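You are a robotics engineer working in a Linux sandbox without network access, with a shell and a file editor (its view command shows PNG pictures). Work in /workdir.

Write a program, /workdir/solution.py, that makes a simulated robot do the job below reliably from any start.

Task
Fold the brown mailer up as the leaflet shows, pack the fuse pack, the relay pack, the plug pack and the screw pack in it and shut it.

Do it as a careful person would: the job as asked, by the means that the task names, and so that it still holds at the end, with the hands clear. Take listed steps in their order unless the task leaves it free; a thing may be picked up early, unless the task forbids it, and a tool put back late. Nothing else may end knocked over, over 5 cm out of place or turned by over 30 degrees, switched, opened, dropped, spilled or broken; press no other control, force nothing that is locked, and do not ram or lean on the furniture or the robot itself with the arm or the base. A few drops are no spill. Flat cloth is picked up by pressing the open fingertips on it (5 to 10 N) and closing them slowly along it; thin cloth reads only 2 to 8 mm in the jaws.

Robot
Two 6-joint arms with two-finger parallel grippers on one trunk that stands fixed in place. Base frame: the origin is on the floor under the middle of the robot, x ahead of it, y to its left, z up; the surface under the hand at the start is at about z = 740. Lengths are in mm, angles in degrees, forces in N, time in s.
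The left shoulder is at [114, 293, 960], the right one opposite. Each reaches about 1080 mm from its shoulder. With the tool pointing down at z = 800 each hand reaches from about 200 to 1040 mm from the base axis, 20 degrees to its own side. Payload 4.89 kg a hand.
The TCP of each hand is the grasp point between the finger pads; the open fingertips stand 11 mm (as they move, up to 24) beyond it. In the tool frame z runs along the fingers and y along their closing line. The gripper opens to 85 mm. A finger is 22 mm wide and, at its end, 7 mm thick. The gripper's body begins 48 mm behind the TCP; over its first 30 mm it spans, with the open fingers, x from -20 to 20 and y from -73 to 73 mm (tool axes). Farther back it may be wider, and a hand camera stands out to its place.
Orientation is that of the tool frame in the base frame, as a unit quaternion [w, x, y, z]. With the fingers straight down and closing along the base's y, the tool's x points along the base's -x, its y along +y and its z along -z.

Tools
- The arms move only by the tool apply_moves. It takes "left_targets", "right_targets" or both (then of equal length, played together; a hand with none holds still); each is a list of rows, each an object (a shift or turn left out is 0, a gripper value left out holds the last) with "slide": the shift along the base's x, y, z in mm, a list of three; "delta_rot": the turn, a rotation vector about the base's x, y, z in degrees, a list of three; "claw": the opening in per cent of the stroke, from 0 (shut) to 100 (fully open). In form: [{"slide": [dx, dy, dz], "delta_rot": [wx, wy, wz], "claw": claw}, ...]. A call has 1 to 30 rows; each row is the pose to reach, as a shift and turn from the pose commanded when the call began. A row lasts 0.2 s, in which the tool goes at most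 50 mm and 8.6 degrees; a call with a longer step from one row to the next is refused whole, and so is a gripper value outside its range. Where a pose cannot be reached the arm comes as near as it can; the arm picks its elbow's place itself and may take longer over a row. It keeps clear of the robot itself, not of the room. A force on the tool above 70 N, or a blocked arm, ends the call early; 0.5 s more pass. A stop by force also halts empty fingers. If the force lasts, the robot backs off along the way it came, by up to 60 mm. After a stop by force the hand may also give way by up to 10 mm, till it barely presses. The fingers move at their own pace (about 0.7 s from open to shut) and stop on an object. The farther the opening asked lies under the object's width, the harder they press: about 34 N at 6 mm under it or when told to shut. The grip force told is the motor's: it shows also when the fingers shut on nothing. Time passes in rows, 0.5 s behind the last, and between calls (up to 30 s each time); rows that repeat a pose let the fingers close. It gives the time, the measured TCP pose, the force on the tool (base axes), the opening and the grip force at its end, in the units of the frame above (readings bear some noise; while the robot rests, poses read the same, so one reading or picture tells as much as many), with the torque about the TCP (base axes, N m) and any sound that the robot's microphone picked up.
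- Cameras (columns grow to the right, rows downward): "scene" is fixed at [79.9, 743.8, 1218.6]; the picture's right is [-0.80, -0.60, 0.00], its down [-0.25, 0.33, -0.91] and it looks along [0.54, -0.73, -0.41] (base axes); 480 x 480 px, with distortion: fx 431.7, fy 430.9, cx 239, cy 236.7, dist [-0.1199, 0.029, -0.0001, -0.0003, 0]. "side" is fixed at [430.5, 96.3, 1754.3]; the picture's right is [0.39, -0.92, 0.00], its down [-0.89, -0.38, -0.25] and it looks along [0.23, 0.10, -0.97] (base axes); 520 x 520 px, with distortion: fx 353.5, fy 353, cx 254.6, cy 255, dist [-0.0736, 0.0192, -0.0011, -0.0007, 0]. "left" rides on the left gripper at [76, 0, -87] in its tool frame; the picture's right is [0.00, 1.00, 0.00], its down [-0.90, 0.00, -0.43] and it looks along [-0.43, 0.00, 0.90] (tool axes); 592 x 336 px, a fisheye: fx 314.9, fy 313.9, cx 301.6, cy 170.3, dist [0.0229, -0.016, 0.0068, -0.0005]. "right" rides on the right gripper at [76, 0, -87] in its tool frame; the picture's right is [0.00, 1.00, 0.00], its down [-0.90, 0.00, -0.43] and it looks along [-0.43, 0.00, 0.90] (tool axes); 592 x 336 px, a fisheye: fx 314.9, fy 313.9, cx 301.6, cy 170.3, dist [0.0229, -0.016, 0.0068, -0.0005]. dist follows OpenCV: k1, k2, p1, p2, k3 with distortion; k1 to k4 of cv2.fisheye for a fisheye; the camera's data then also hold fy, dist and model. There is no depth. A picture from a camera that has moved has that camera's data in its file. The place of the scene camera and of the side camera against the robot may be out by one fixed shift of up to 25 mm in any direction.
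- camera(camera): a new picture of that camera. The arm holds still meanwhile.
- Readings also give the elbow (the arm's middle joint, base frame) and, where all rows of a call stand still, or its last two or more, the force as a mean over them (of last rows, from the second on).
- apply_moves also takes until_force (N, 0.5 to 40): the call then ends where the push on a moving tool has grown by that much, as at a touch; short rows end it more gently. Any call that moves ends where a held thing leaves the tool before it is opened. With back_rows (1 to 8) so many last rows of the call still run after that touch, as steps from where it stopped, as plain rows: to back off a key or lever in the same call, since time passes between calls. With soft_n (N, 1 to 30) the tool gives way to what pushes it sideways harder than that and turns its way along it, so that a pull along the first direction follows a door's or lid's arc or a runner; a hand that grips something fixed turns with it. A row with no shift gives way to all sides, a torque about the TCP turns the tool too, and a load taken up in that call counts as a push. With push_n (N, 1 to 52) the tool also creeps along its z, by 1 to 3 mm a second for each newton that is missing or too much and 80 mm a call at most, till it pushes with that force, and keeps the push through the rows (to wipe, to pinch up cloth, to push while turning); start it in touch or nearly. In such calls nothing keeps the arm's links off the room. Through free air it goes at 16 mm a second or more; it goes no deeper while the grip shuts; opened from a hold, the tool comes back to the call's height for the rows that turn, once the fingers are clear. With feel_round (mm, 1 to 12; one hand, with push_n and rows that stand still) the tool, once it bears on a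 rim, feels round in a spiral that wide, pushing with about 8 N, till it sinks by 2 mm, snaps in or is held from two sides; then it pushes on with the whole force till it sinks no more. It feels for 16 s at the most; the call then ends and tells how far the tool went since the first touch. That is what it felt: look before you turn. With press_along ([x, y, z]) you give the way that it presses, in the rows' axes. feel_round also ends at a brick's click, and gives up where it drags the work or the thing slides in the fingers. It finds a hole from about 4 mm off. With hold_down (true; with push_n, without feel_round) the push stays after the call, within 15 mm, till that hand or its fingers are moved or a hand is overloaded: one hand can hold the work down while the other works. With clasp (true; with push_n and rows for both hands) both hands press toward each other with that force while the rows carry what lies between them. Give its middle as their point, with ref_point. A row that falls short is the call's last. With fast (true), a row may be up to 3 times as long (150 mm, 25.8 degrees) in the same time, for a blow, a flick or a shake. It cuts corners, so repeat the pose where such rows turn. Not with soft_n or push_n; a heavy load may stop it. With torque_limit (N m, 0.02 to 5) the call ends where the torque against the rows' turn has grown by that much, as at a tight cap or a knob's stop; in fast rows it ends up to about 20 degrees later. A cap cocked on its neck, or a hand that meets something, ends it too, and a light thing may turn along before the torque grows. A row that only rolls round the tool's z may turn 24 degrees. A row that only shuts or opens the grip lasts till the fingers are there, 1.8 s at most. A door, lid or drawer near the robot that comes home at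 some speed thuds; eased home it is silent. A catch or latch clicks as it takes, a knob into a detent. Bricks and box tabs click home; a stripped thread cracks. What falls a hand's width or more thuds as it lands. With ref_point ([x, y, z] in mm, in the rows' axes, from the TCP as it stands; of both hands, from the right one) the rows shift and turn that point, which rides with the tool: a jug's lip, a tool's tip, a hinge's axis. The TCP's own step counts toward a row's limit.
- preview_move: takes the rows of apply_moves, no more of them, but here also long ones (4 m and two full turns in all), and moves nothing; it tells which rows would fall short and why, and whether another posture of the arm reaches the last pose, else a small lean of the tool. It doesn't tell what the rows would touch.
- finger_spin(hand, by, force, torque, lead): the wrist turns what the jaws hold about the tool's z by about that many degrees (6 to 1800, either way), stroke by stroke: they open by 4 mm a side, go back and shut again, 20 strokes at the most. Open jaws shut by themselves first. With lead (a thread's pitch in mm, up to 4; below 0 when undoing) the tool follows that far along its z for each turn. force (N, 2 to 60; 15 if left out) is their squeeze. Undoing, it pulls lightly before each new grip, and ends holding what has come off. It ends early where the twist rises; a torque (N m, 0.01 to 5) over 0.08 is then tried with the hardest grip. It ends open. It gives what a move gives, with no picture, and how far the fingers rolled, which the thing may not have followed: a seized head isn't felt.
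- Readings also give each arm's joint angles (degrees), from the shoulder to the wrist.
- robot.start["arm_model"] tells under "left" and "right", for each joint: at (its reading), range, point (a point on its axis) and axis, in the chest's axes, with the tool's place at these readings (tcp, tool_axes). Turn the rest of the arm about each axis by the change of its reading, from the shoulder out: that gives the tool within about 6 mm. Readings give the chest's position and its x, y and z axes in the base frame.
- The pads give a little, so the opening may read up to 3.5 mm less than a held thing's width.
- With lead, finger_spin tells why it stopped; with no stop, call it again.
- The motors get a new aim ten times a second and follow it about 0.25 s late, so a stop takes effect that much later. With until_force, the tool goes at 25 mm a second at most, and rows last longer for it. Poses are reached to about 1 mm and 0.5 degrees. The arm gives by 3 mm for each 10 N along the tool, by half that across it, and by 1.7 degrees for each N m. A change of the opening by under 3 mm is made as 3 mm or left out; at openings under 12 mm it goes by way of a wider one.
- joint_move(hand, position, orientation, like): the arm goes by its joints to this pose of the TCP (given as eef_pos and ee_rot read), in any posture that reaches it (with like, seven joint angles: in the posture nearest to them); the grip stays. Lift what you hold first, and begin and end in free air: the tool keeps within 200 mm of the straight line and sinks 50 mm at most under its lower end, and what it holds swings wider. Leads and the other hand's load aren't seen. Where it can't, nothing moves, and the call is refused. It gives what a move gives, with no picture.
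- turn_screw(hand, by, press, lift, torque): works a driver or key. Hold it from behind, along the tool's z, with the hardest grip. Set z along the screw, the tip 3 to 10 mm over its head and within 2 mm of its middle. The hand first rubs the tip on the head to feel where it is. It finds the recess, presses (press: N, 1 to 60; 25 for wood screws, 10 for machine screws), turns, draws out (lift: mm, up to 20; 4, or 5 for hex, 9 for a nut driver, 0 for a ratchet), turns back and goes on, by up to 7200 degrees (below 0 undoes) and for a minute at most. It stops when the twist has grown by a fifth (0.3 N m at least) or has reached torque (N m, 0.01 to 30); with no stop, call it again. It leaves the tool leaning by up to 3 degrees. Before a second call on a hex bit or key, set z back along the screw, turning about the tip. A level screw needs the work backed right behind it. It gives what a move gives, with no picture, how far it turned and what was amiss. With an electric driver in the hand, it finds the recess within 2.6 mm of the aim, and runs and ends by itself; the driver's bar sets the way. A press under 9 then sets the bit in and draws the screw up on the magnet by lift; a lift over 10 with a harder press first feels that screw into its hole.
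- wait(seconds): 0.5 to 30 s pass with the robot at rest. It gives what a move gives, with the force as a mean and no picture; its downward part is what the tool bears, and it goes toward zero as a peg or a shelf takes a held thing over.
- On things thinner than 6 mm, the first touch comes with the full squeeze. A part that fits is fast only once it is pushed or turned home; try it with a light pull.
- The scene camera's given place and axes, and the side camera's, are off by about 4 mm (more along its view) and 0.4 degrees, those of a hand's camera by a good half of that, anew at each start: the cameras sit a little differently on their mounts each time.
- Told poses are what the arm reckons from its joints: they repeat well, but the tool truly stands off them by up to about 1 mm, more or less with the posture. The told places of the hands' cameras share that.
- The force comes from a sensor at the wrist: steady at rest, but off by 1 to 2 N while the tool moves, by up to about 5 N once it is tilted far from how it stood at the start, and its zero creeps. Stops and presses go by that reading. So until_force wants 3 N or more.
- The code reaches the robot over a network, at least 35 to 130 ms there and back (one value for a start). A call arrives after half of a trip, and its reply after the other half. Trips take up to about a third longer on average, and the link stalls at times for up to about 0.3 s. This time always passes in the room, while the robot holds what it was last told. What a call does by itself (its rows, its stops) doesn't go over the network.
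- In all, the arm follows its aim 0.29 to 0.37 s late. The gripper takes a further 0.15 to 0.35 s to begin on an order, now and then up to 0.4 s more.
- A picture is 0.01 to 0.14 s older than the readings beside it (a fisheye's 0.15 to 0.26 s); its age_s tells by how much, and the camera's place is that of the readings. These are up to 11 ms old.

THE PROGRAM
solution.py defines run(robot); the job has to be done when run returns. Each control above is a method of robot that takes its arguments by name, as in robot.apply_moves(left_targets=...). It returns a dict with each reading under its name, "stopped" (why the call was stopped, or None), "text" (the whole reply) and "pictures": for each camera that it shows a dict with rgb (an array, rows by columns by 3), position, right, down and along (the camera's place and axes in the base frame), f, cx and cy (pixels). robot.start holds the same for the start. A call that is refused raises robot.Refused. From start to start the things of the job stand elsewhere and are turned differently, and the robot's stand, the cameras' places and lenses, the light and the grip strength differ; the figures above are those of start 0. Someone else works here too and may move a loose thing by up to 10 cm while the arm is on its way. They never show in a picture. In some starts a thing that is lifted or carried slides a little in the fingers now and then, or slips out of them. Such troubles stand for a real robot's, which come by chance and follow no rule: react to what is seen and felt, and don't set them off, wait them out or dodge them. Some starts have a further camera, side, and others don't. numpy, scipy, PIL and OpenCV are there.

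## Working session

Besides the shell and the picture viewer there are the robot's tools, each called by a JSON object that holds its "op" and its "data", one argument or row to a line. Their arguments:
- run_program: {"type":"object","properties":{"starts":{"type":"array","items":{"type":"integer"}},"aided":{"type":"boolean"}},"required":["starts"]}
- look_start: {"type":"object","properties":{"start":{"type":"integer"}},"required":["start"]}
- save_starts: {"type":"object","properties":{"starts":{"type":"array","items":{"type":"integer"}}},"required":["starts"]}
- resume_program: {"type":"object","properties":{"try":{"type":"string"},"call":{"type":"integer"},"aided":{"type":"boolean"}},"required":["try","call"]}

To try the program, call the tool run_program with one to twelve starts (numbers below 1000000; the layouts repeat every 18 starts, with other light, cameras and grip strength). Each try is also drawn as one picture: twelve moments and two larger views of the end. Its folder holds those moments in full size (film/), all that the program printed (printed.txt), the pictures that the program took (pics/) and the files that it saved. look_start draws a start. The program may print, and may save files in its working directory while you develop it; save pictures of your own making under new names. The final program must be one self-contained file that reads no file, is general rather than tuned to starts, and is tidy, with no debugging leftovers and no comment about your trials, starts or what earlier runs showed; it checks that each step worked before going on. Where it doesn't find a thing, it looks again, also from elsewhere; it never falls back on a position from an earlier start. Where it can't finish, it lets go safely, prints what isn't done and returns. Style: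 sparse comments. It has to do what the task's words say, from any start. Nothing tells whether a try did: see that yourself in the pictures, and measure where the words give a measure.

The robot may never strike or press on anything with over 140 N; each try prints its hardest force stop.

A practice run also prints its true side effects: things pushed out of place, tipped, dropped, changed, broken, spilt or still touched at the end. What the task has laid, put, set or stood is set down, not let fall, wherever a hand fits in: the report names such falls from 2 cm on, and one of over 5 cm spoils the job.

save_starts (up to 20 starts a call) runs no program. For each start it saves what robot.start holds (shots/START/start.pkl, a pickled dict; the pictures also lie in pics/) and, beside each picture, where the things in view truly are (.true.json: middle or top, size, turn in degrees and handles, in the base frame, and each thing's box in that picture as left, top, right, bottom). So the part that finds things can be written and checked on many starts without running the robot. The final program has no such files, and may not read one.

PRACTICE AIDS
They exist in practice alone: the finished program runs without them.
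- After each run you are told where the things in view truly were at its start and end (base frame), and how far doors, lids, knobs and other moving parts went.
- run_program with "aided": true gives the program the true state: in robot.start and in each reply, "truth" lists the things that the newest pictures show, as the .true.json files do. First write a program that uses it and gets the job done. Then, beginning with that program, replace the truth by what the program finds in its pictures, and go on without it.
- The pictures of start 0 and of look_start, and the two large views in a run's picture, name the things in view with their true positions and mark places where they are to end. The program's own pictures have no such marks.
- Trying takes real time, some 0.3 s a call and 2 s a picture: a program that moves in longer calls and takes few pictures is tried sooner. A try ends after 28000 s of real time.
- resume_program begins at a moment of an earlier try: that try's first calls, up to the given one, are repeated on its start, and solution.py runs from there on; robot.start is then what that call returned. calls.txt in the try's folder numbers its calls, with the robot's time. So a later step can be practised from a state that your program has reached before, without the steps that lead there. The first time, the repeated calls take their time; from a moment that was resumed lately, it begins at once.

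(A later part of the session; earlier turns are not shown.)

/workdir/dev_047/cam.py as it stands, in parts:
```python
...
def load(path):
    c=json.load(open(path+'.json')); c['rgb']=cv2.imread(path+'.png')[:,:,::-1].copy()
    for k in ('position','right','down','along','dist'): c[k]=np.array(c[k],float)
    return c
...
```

View /workdir/dev/a.png

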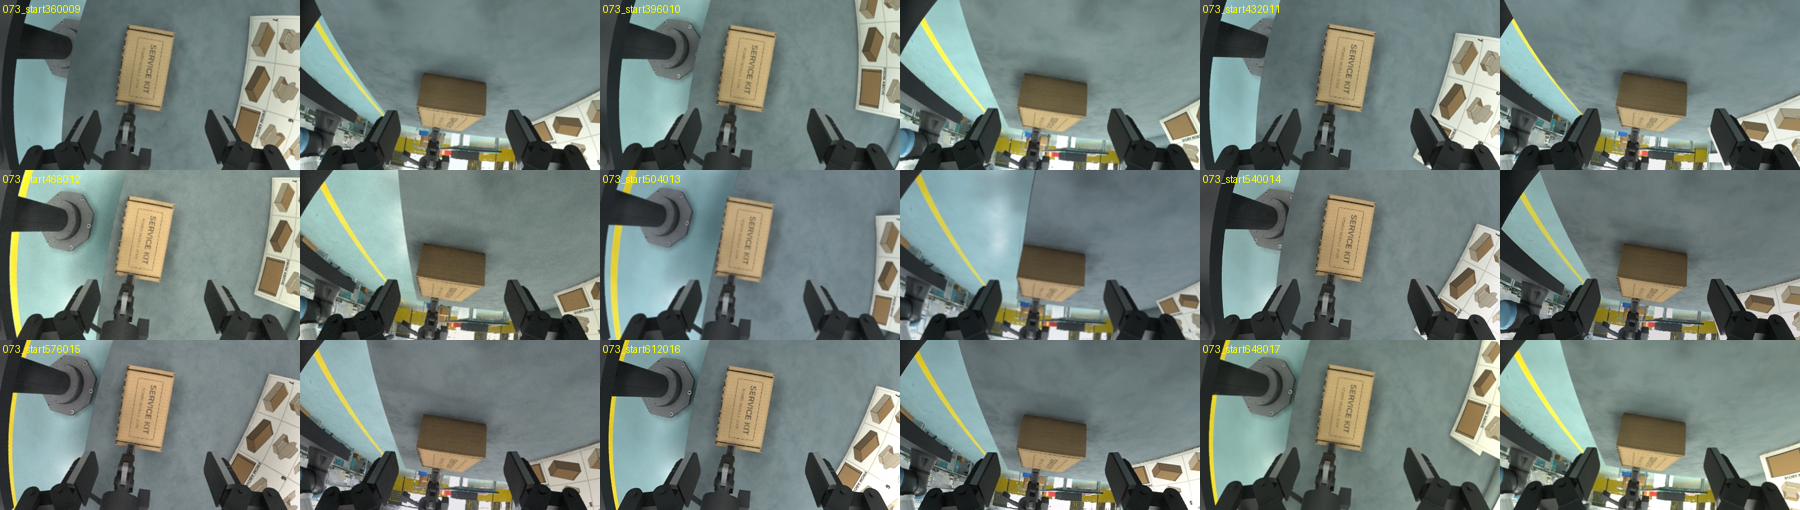

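View /workdir/dev/b.png

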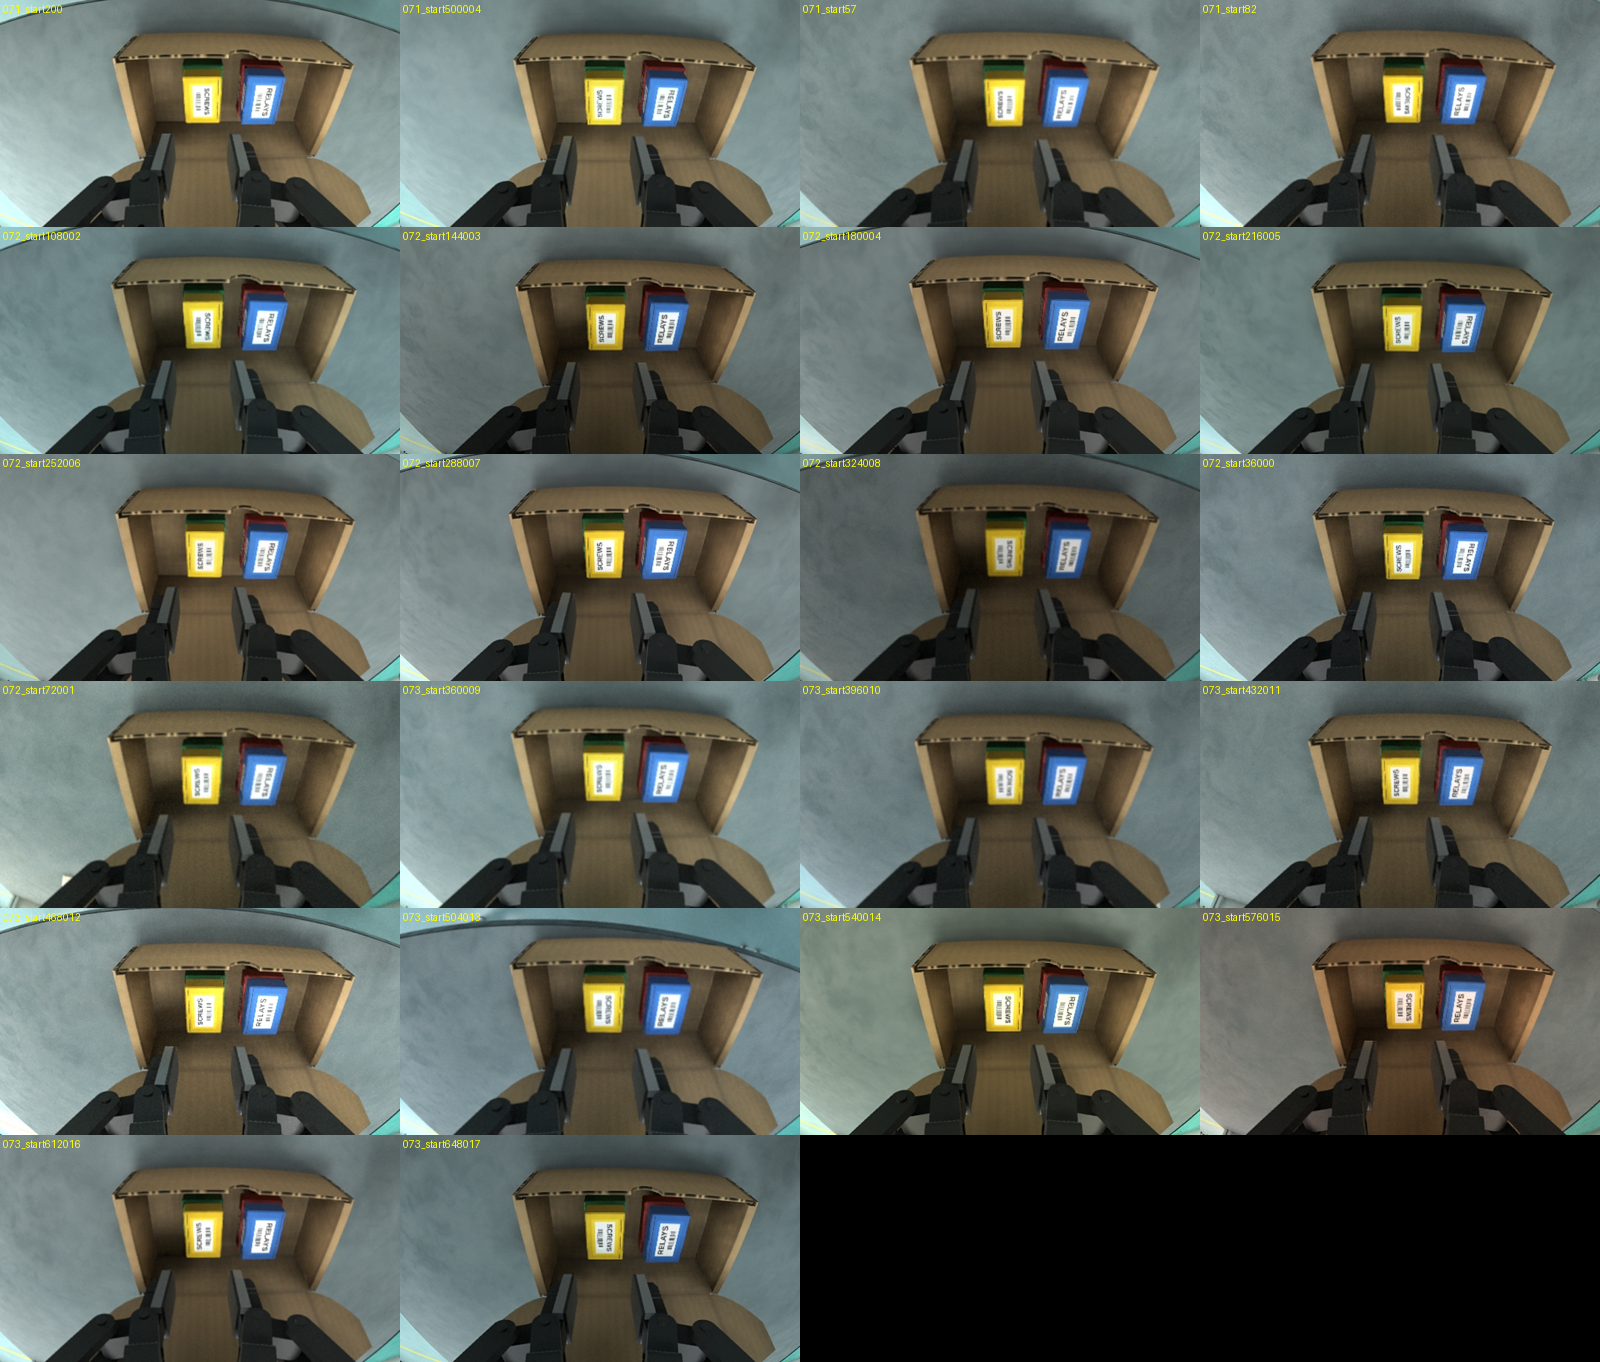

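```bash
cd /workdir && cat > dev/odd.py <<'E'
import glob, json, sys, re, numpy as np
from PIL import Image, ImageDraw
rows=[]
for d in sorted(sum((glob.glob(f'/workdir/runs/{r}_*') for r in sys.argv[2:]), [])):
    s=[];fs=[]
    for f in sorted(glob.glob(d + '/pics/*.json')):
        if '/000_' in f or 'true' in f: continue
        c = json.load(open(f)); p = np.array(c['position']); a = np.array(c['along'])
        z = p[2] - 740; tilt = np.degrees(np.arccos(-a[2])); k = abs(tilt - 38.5) < 2
        s.append('h' if k and 205<z<222 else 'g' if k and 118<z<140 else 'B' if k and 188<z<203 else 'S' if z>450 else '.'); fs.append(f)
    s=''.join(s)
    for m in re.finditer(r'hgSSSS\.\.hg',s):
        i=m.start(); rows.append((d,[fs[i],fs[i+1],fs[i+2],fs[i+3],fs[i+8],fs[i+9]]))
    for m in re.finditer(r'g\.B\.hhhg',s):
        i=m.start(); rows.append((d,[fs[i],fs[i+1],fs[i+2],fs[i+4],fs[i+5],fs[i+6]]))
    for m in re.finditer(r'B\.hghg',s):
        i=m.start(); rows.append((d,fs[i+2:i+8]))
out=Image.new('RGB',(300*6,170*len(rows)))
for r,(d,fs) in enumerate(rows):
    for k,f in enumerate(fs):
        im=Image.open(f[:-5]+'.png').convert('RGB').resize((300,170))
        ImageDraw.Draw(im).text((3,3),d.split('/')[-1]+' '+f.split('/')[-1],fill='yellow'); out.paste(im,(300*k,170*r))
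out.save(sys.argv[1])
E
python3 dev/odd.py dev/a.png 071 072 073; head -5 runs/072_start36000/calls.txt; grep -n -i -E "force|stop" runs/072_start36000/calls.txt | head
```

```text
1 1.9 s apply_moves
2 3.0 s wait
3 3.0 s camera
4 3.2 s camera
5 4.1 s apply_moves
```

View /workdir/dev/a.png

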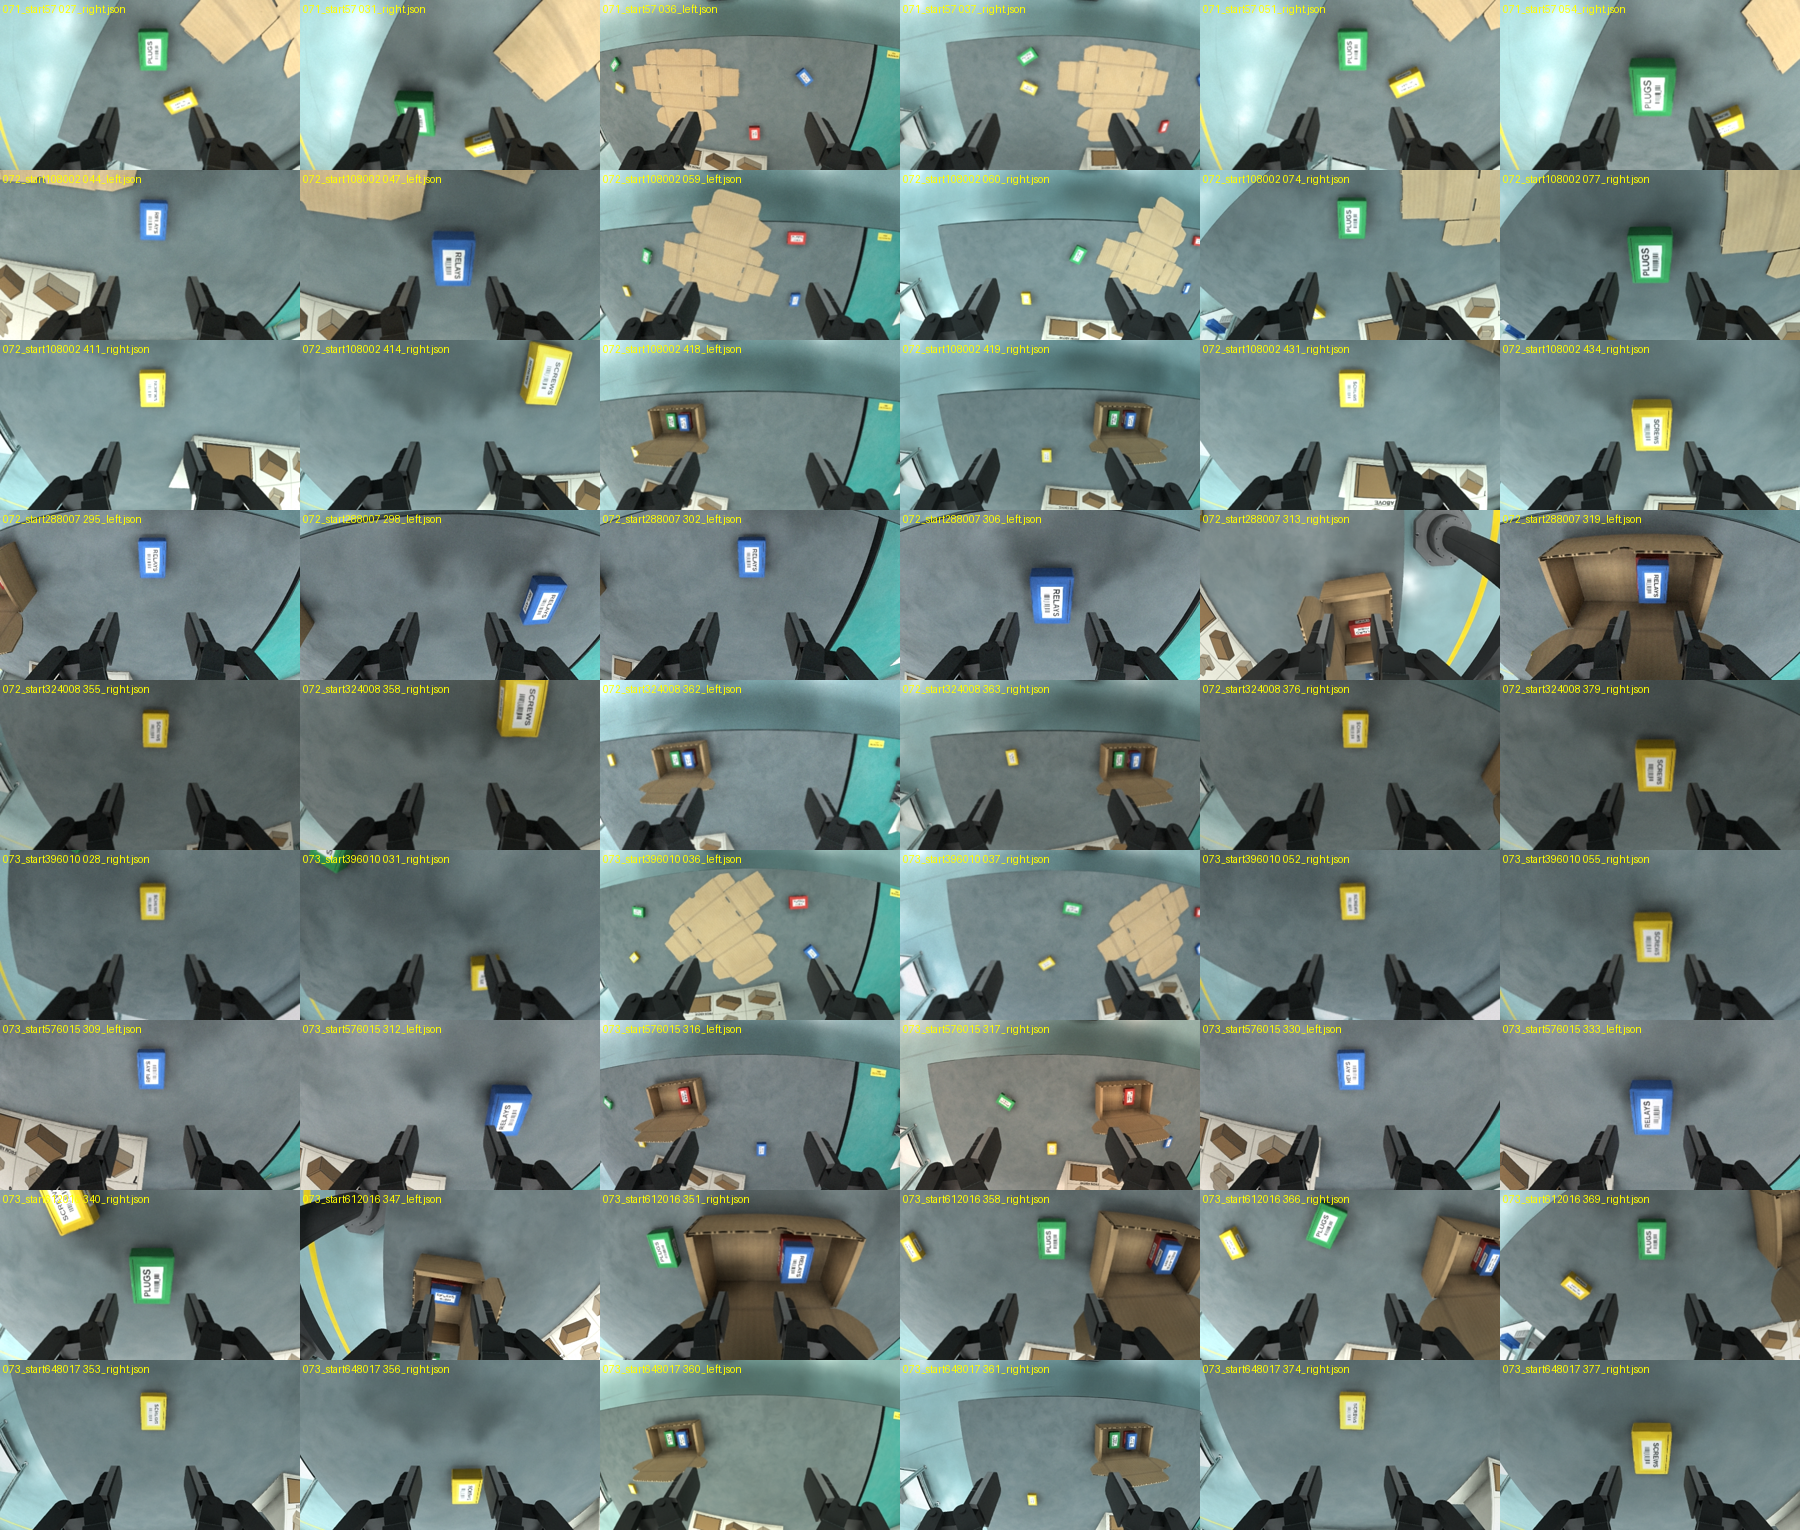

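```bash
cd /workdir && sed -n 1,480p solution.py
```

```text
"""Fold a roll-end mailer from its flat blank, pack four packs in it and shut it. Units: mm, degrees, N."""
import re
from contextlib import suppress
from functools import partial
from itertools import product

import cv2
import numpy as np
from scipy.optimize import least_squares
from scipy.spatial.transform import Rotation

HANDS = ('left', 'right')
HAND = {-1: 'left', 1: 'right'}
SIDE = {-1: 'L', 1: 'R'}
STROKE = 85.2
TABLE_GUESS = 740


class Stuck(Exception):
    """A step cannot be done."""


class Blocked(Stuck):
    """A move was stopped or fell short."""


class Slipped(Stuck):
    """A carried thing left the fingers."""


def V(*a):
    return np.array(a, float)


def unit(v):
    return np.asarray(v, float) / np.linalg.norm(v)


def sin(a):
    return np.sin(np.radians(a))


def cos(a):
    return np.cos(np.radians(a))


def wrap(a, period=360):
    return (a + period / 2) % period - period / 2


def steps(a, b, most):
    return np.linspace(a, b, int(np.ceil(abs(b - a) / most)) + 1)


def turned(vector):
    return Rotation.from_rotvec(np.radians(vector)).as_matrix()


def turn_of(R):
    return np.degrees(Rotation.from_matrix(R).as_rotvec())


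def Rx(a):
    return turned((a, 0, 0))


def Ry(a):
    return turned((0, a, 0))


def Rz(a):
    return turned((0, 0, a))


UP = V(0, 0, 1)
DOWN = np.diag([-1., 1., -1.])


def tip_len(gap):
    """How far the fingertips stand beyond the TCP."""
    return np.sqrt(57.5 ** 2 - (37 - (STROKE - min(gap, STROKE)) / 2) ** 2) - 33


class Frame:
    def __init__(self, origin, yaw):
        self.o, self.yaw, self.M = np.array(origin, float), yaw, Rz(yaw)

    def P(self, *p):
        return self.o + self.M @ np.ravel(p)

    def inv(self, p):
        return (p - self.o) @ self.M


class Arms:
    """Moves both hands through absolute poses, each a (place, rotation, gap); None keeps a part as it is."""

    def __init__(self, robot):
        self.robot, self.last = robot, robot.start
        self.p, self.R, self.presses = {}, {}, {}
        self.heard = ''
        for h in HANDS:
            self.sync(h)

    def sync(self, h):
        self.p[h], self.R[h] = self.pos(h), self.rot(h)

    def pos(self, h):
        return V(*self.last[h + '_eef_pos'])

    def rot(self, h):
        return Rotation.from_quat(np.roll(self.last[h + '_ee_rot'], -1)).as_matrix()

    def gap(self, h):
        return self.last[h + '_finger_gap']

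    def force(self, h):
        return V(*self.last[h + '_contact_force'])

    def tips(self, h):
        return self.pos(h) + self.rot(h)[:, 2] * tip_len(self.gap(h))

    def rows(self, ways, step, hold):
        now = {h: (self.p[h], self.R[h]) for h in ways}
        rows = {h: [] for h in ways}
        for i in range(max(map(len, ways.values()))):
            legs = {}
            for h, way in ways.items():
                p, R, gap = way[min(i, len(way) - 1)]
                p0, R0 = now[h]
                now[h] = (p0 if p is None else p, R0 if R is None else R)
                legs[h] = (p0, R0, now[h][0] - p0, turn_of(now[h][1] @ R0.T), gap)
            longest = max(max(np.linalg.norm(d) / step, np.linalg.norm(w) / 8) for _, _, d, w, _ in legs.values())
            n = max(1, int(np.ceil(longest - 1e-6)))
            for h, (p0, R0, d, w, gap) in legs.items():
                rows[h] += [(p0 + d * k / n, turned(w * k / n) @ R0, gap) for k in range(1, n + 1)]
        return {h: r + r[-1:] * hold for h, r in rows.items()}

    def row(self, h, p, R, gap):
        row = {'slide': (p - self.p[h]).tolist(), 'delta_rot': turn_of(R @ self.R[h].T).tolist()}
        if gap is not None:
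            row['claw'] = float(np.clip(gap / STROKE * 100, 0, 100))
        return row

    def play(self, rows, options):
        self.last = self.robot.apply_moves(**{h + '_targets': [self.row(h, *pose) for pose in rows[h]] for h in rows}, **options)
        self.heard += ' '.join(re.findall('heard:.*', self.last['text']))
        stopped = self.last['stopped'] or ''
        for h in HANDS:
            if stopped or h in rows and 'push_n' in options:
                self.sync(h)
            elif h in rows:
                self.p[h], self.R[h] = rows[h][-1][:2]
        if any(np.linalg.norm(self.pos(h) - self.p[h]) > 22 for h in rows):
            raise Blocked('a hand fell short of its aim')
        return stopped

    def move(self, ways, step=40, hold=0, carrying=False, **options):
        """Play the hands' lists of poses together. Tells whether a touch that was asked for ended the move.
        After a stop by a passing force the move goes on slowly."""
        rows = self.rows(ways, step, hold)
        self.presses = {h: force for h, force in self.presses.items() if h not in ways}
        stops = overloads = 0
        while any(rows.values()):
            stopped = self.play({h: r[:30] for h, r in rows.items()}, options)
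            if not stopped:
                rows = {h: r[30:] for h, r in rows.items()}
                continue
            stops += 1
            if 'passed its limit' in stopped:
                overloads += 1
                step = min(step, 12)
                for h, force in list(self.presses.items()):
                    self.press(h, force)
            elif 'held thing left' in stopped:
                if carrying:
                    raise Slipped('a pack slipped out of the fingers')
            elif 'until_force' in options:
                return True
            else:
                raise Blocked(stopped)
            if overloads > 1 or stops > 5:
                raise Blocked(stopped)
            row = int((re.findall(r'row (\d+)', stopped) or [1])[0])
            rows = self.rows({h: r[row - 1:] or r[-1:] for h, r in rows.items()}, step, 0)
        return False

    def follow(self, h, way, **options):
        return self.move({h: way}, **options)

    def go(self, h, p=None, R=None, gap=None, **options):
        return self.move({h: [(p, R, gap)]}, **options)

    def press(self, h, force):
        """Push straight down till this hand is moved again."""
        self.go(h, push_n=force, hold_down=True, hold=3, press_along=[0, 0, -1])
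        self.presses[h] = force


# The blank, in its own frame: u along the floor, v toward the lid, z up from the table.
CARD = 2.6
MID = CARD / 2
SIDE_U, WALL_V, EAR_U, WING_U = 93.2, 54.0, 89.6, 82.0
HEIGHT, LID_LEN, FLAP_LEN = 59.1, 104.8, 54.0
TOP_U, INNER_U, END_U, TAB_U = 152.5, 159.2, 216.3, 218.9
LID_V = WALL_V + HEIGHT
FLAP_V = LID_V + LID_LEN


def _mirror(half):
    return half + [(-u, v) for u, v in half[::-1]]


def _die_line():
    """name: (parent, point on the crease, crease axis, outline)"""
    front = [(3.8, -103.6), (7.2, -105.8), (9.5, -109.2), (10.3, -LID_V), (EAR_U, -LID_V), (EAR_U, -WALL_V)]
    flap = [(77.5, FLAP_V), (77.5, 252), (76, 259.5), (71.5, 266), (65, 270.5), (57.5, 272)]
    d = {'floor': (None, None, None, _mirror([(SIDE_U, -WALL_V), (SIDE_U, WALL_V)])),
         'front': ('floor', (0, -WALL_V), (-1, 0), _mirror(front)),
         'back': ('floor', (0, WALL_V), (1, 0), _mirror([(EAR_U, WALL_V), (EAR_U, LID_V)])),
         'lid': ('back', (0, LID_V), (1, 0), _mirror([(WING_U, LID_V), (WING_U, FLAP_V)])),
         'flap': ('lid', (0, FLAP_V), (1, 0), _mirror(flap))}
    ear = [(EAR_U, 56.5), (135.3, 56.5), (139.7, 60), (139.7, 96), (114, 110), (EAR_U, 111.5)]
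    wing = [(WING_U, 115.5), (90, 116.5), (99.8, 121.5), (109.5, 129.6), (119.4, 140.5), (126.4, 150.3),
            (132, 161), (132, 195), (WING_U, 211.5)]
    inner = [(INNER_U, 51.6), (END_U, 48.5), (END_U, 38), (TAB_U, 37), (TAB_U, 20), (END_U, 19)]
    for s, k in ((-1, 'L'), (1, 'R')):
        def put(name, parent, u, outline):
            d[name + k] = (parent, (s * u, 0), (0, -s), [(s * a, b) for a, b in outline])
        put('fear', 'front', EAR_U, [(a, -b) for a, b in ear])
        put('bear', 'back', EAR_U, ear)
        put('wing', 'lid', WING_U, wing)
        put('outer', 'floor', SIDE_U, [(SIDE_U, -55), (TOP_U, -55), (TOP_U, 55), (SIDE_U, 55)])
        put('top', 'outer' + k, TOP_U, [(TOP_U, -52), (INNER_U, -52), (INNER_U, 52), (TOP_U, 52)])
        put('inner', 'top' + k, INNER_U, [(u, -v) for u, v in inner] + inner[::-1])
    return d


DIE = _die_line()


def placements(angles):
    """name: (R, t) that carry a panel from the flat blank to its folded place."""
    out = {}
    for name, (parent, point, axis, _) in DIE.items():
        if parent is None:
            out[name] = (np.eye(3), np.zeros(3))
            continue
        Rp, tp = out[parent]
        R = turned(V(*axis, 0) * angles.get(name, 0))
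        c = V(*point, MID)
        out[name] = (Rp @ R, Rp @ (c - R @ c) + tp)
    return out


PACK_HEIGHT = 17
# name: length, width, range of hue
PACKS = {'fuse': (60, 40, (-20, 16)), 'relay': (56, 36, (202, 235)), 'plug': (58, 38, (110, 158)), 'screw': (52, 34, (44, 70))}

# Hand poses in the blank's frame. UPRIGHT: fingers down, closing along u, camera toward the front wall.
UPRIGHT = np.array([[0, -1, 0], [-1, 0, 0], [0, 0, -1.]])


def lean(side=0, front=0, turn=0):
    return Rx(front) @ Ry(side) @ Rz(turn) @ UPRIGHT


def corners(gap, fingers=(-1, 1)):
    """Fingertip corners in the tool frame, from the middle of the tips."""
    h = gap / 2
    profile = ((11, h, 0), (11, h + 6.5, 0), (10, h + 12, -6))
    return np.array([(x * w, f * y, z) for f in fingers for x in (-1, 1) for w, y, z in profile])


def against(point, normal, R, gap=0):
    """Where the middle of the tips is when they touch a plane from the side of its normal."""
    return np.asarray(point, float) - normal * (corners(gap) @ R.T @ normal).min()


def finger_on(point, normal, R, finger):
    """Where one finger's inner tip edge is when its nearest corners touch a plane at a point."""
    k = corners(0, (finger,)) @ R.T
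    low = (k @ normal).min()
    near = k[k @ normal < low + 1.5].mean(0)
    return point - near + normal * (near @ normal - low)


def at(B, tip, R, gap=0):
    return (B.P(tip) - B.M @ R[:, 2] * tip_len(gap), B.M @ R, gap)


def back_off(pose, by):
    return (pose[0] - pose[1][:, 2] * by, pose[1], pose[2])


def shifted(pose, by):
    return (pose[0] + by, pose[1], pose[2])


def above(pose, z):
    return shifted(pose, UP * max(0, z - pose[0][2]))


def press_pose(B, u, v, R, gap=0, z=CARD):
    return at(B, against((u, v, z), UP, R, gap), R, gap)


def floor_pose(B):
    """The right hand on the floor between the raised walls, leaning away from the left hand's work."""
    return press_pose(B, 26, -2, lean(20.5, 7.5, 43))


def wall_top_pose(B, s, gap=14):
    """The edge of one fingertip on top of a finished side wall, the hand clear of the lid's way."""
    R = lean(35 * s)
    return at(B, finger_on(V(s * 90.5, -16, HEIGHT + CARD), UP, R, s) - s * R[:, 1] * gap / 2, R, gap)


def scoop_pose(E, length, a, finger, yaw, roll, depth=0, gap=40, turn=0, x=None, front=0):
    """One finger's narrow side on the free edge of a panel that stands at angle a.
    E lies on the crease with y toward the floor; the edge meets the finger `depth` above its tip."""
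    R = Rx(front) @ Rz(yaw) @ Ry(roll)
    side = finger * (gap / 2 + 6)
    x = side if x is None else x
    if a <= 90:
        edge = V(x, -length * cos(a) - MID * sin(a), length * sin(a)) - R @ V(0, 0, depth)
    else:
        r = length - depth
        edge = V(x, -r * cos(a) - MID * sin(a), r * sin(a) - MID * cos(a) + MID * min(1, (a - 90) / 20))
    return at(E, edge - R @ V(side, 11, 0), R @ lean(turn=turn), gap)


def back_wall_pose(B, a, s=1):
    k = np.interp(a, [100, 135], [0, 1])
    r = 47
    u = s * (66 - 36 * k)
    R = Rx(np.clip(a - 90, -32, 0)) @ Ry(s * (50 - 45 * k)) @ Rx(np.interp(a, [90, 115, 150], [-19, -24, -5])) @ UPRIGHT
    n = V(0, sin(a), -cos(a))
    c = V(u, WALL_V + r * cos(a), MID + r * sin(a)) + MID * n
    k = corners(0) @ R.T
    k = k[k @ n < (k @ n).min() + 3].mean(0)
    return at(B, against(c - k + n * (k @ n), n, R), R)


def wall_pose(B, w, a, u, R, inside, r=45):
    """Shut fingertips on one face of the front (w = -1) or back wall when it stands at angle a."""
    n = V(0, w * sin(a), -cos(a)) * (-1 if inside else 1)
    return at(B, against(V(u, w * (WALL_V + r * cos(a)), MID + r * sin(a)) + MID * n, n, R), R)


def ear_pose(B, s, w, a, hinge, r, z, side, front):
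    R = Rz(s * w * np.interp(a, [-55, 15], [35, 0])) @ lean(side * s, np.interp(a, [40, 100], [0, front]))
    n = V(s * sin(a), w * cos(a), 0)
    c = V(s * (hinge + r * cos(a)), w * (WALL_V - r * sin(a)), z) + MID * n
    return at(B, against(c, n, R), R)


def roll_pose(B, s, outer, bend, gap=56, v=-16):
    """The inner finger on the side's last panel, the outer finger behind the outer wall."""
    way = lambda a: V(s * cos(a), 0, sin(a))
    a = outer + bend
    r = np.interp(bend, [160, 180], [41, 27])
    n = V(s * sin(a), 0, -cos(a))
    crease = V(s * SIDE_U, v, MID) + HEIGHT * way(outer)
    c = crease + (INNER_U - TOP_U) * way(outer + min(90, bend * .7)) + r * way(a) + MID * n
    tilt = np.interp(a, [40, 100, 180, 220, 248, 252, 270], [58, 30, 18, 0, -18, -18, 0])
    R = lean(s * tilt)
    pad = finger_on(c, n, R, s)
    if bend > 80:
        wide = (SIDE_U + MID - s * pad[0]) / cos(tilt) if tilt > 0 else (pad - crease) @ R[:, 1] * s + MID
        gap = min(gap, wide + np.interp(bend, [85, 120, 150, 165], [6, .7, .7, -1]))
    return at(B, pad - s * R[:, 1] * gap / 2, R, gap)


def lid_frame(lid):
    """Along the lid from its crease, and out of its outer face."""
    return V(0, -sin(lid), cos(lid)), V(0, cos(lid), sin(lid))


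LID_HINGE = V(0, WALL_V, MID + HEIGHT)


def flap_pinch_pose(B, s, lid, flap, gap, depth=30, tilt=90):
    hinge = LID_HINGE + V(20 * s, 0, 0) + lid_frame(lid)[0] * LID_LEN
    return at(B, hinge + lid_frame(lid + flap)[0] * (FLAP_LEN - depth), lean(0, min(lid + flap, tilt), 90 * s), gap)


def lid_lean(s, lid):
    return lean(0, np.interp(lid, [0, 62, 80], [-12, 28, 4]), 90 * s)


def corner_pose(B, s, lid, flap=None):
    """One fingertip on the flap, the other on the lid, both from outside. The first stays above the front wall."""
    along, out = lid_frame(lid)
    hinge = LID_HINGE + V(10 * s, 0, 0) + along * LID_LEN
    curled = np.interp(lid, [60, 74], [122, 102])
    flap = flap or curled
    down, n = lid_frame(lid + flap)
    R = lid_lean(s, lid)
    pad = finger_on(hinge + down * np.interp(lid, [62, 74], [34, 18]) + n * MID, n, R, s)
    across = -s * R[:, 1]
    gap = ((hinge - pad) @ out + MID) / (across @ out) + np.interp(curled - flap, [2, 30], [0, 5])
    return at(B, pad + across * gap / 2, R, gap)


def lid_pose(B, s, lid):
    """The rear fingertip on the lid, the other ahead of the front wall."""
    along, out = lid_frame(lid)
    R = lid_lean(s, lid)
    gap = np.interp(lid, [74, 80], [42, 58])
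    pad = LID_HINGE + V(10 * s, 0, 0) + along * np.interp(lid, [74, 90], [66, 80]) + out * MID
    return at(B, pad + s * R[:, 1] * gap / 2, R, gap)


EYE = V(76, 0, -87)


def eye_pose(target, distance, turn=0, tilt=0, gap=85):
    """The hand camera at a distance from a point that shows clear of the fingers."""
    R = Rz(turn) @ Ry(tilt) @ DOWN
    return (np.asarray(target, float) - R @ (EYE + distance * V(-sin(16), 0, cos(16))), R, gap)


def watch_pose(B, s, out=0):
    """The camera out over one side of the box, from where walls, ears and wings stand against the table."""
    return at(B, (s * (135 + out), 0, 165), lean(s * 8, 0, s * 80), 30)


def top_view(B, s):
    """The way to a view from above, which shows how the wings and the flap stand."""
    return [at(B, (s * 135, 0, 290), lean(0, 0, s * 80), 30), at(B, (-s * 30, 10, 310), lean(-s * 18, 0, s * 80), 85)]


def low_view(B, s):
    """The way to a view along the top of the box, which shows a lid that stands ajar."""
    return [at(B, (s * 215, -10, 100), lean(s * 40, 0, s * 80), 85)]


NOTCH = V(123, 122, 0)


def stretch(h, point):
    """The level way from an arm's first joint to a point."""
    return (point - (60, 420 if h == 'left' else -420, 0)) * (1, 1, 0)


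def notch_pose(B, h, s, z, out=0):
    """Shut fingertips in the notch between a back ear and a wing of the flat blank; far out the hand leans to reach it."""
    tip = (NOTCH + (out, out / 5, z)) * (s, 1, 1)
    way = stretch(h, B.P(tip)) @ B.M
    tilt = np.interp(np.linalg.norm(way), [865, 1000], [0, 35])
    R = turned(np.cross(unit(way), UP) * tilt) @ lean(turn=180 * (HAND[s] != h))
    return at(B, against(tip, UP, R), R)


def pack_pose(middle, yaw, height, gap):
    """The fingers beside a pack, their tips a little over its underside; the hand leans toward its camera."""
    return at(Frame(middle - UP * height / 2, yaw - 90), (0, 0, max(6.5, height - 18)), lean(0, 13), gap)


# Pairs of views: (point ahead and out to the hand's side), distance, turn, tilt.
SURVEY = (((560, 250), 520, 0, 5), ((720, 270), 470, 75, 12), ((720, 100), 430, -75, -10))
WIDER_SURVEY = (((800, 200), 460, 0, -5), ((800, 450), 460, 0, -5), ((520, 480), 460, 0, 10))
CLOSE_SURVEY = (((50, 170), 360, 0, 0), ((50, 150), 340, 75, 34), ((50, 90), 320, -75, -12))

TABLE_TINT = V(.88, 1, 1)


def gripper_parts(gap):
    t, h = tip_len(gap), gap / 2
    box = lambda xs, ys, zs: [(x, y, z) for x in xs for y in ys for z in zs]
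    parts = []
    for f in (-1, 1):
        parts.append(box((-11, 11), (f * h, f * (h + 13)), (t - 45, t)))
        parts.append(box((-20, 20), (f * h, f * (h + 32)), (t - 40, t - 58)) + box((-20, 20), (0, f * 70), (-62, -86)))
    return [np.array(p, float) for p in parts + [box((-55, 45), (-45, 45), (-75, -300)), box((40, 100), (-15, 15), (-80, -120))]]


class View:
    """One picture of a hand camera. fix: the camera's true shift and turn on its mount; gain: its white balance."""
```

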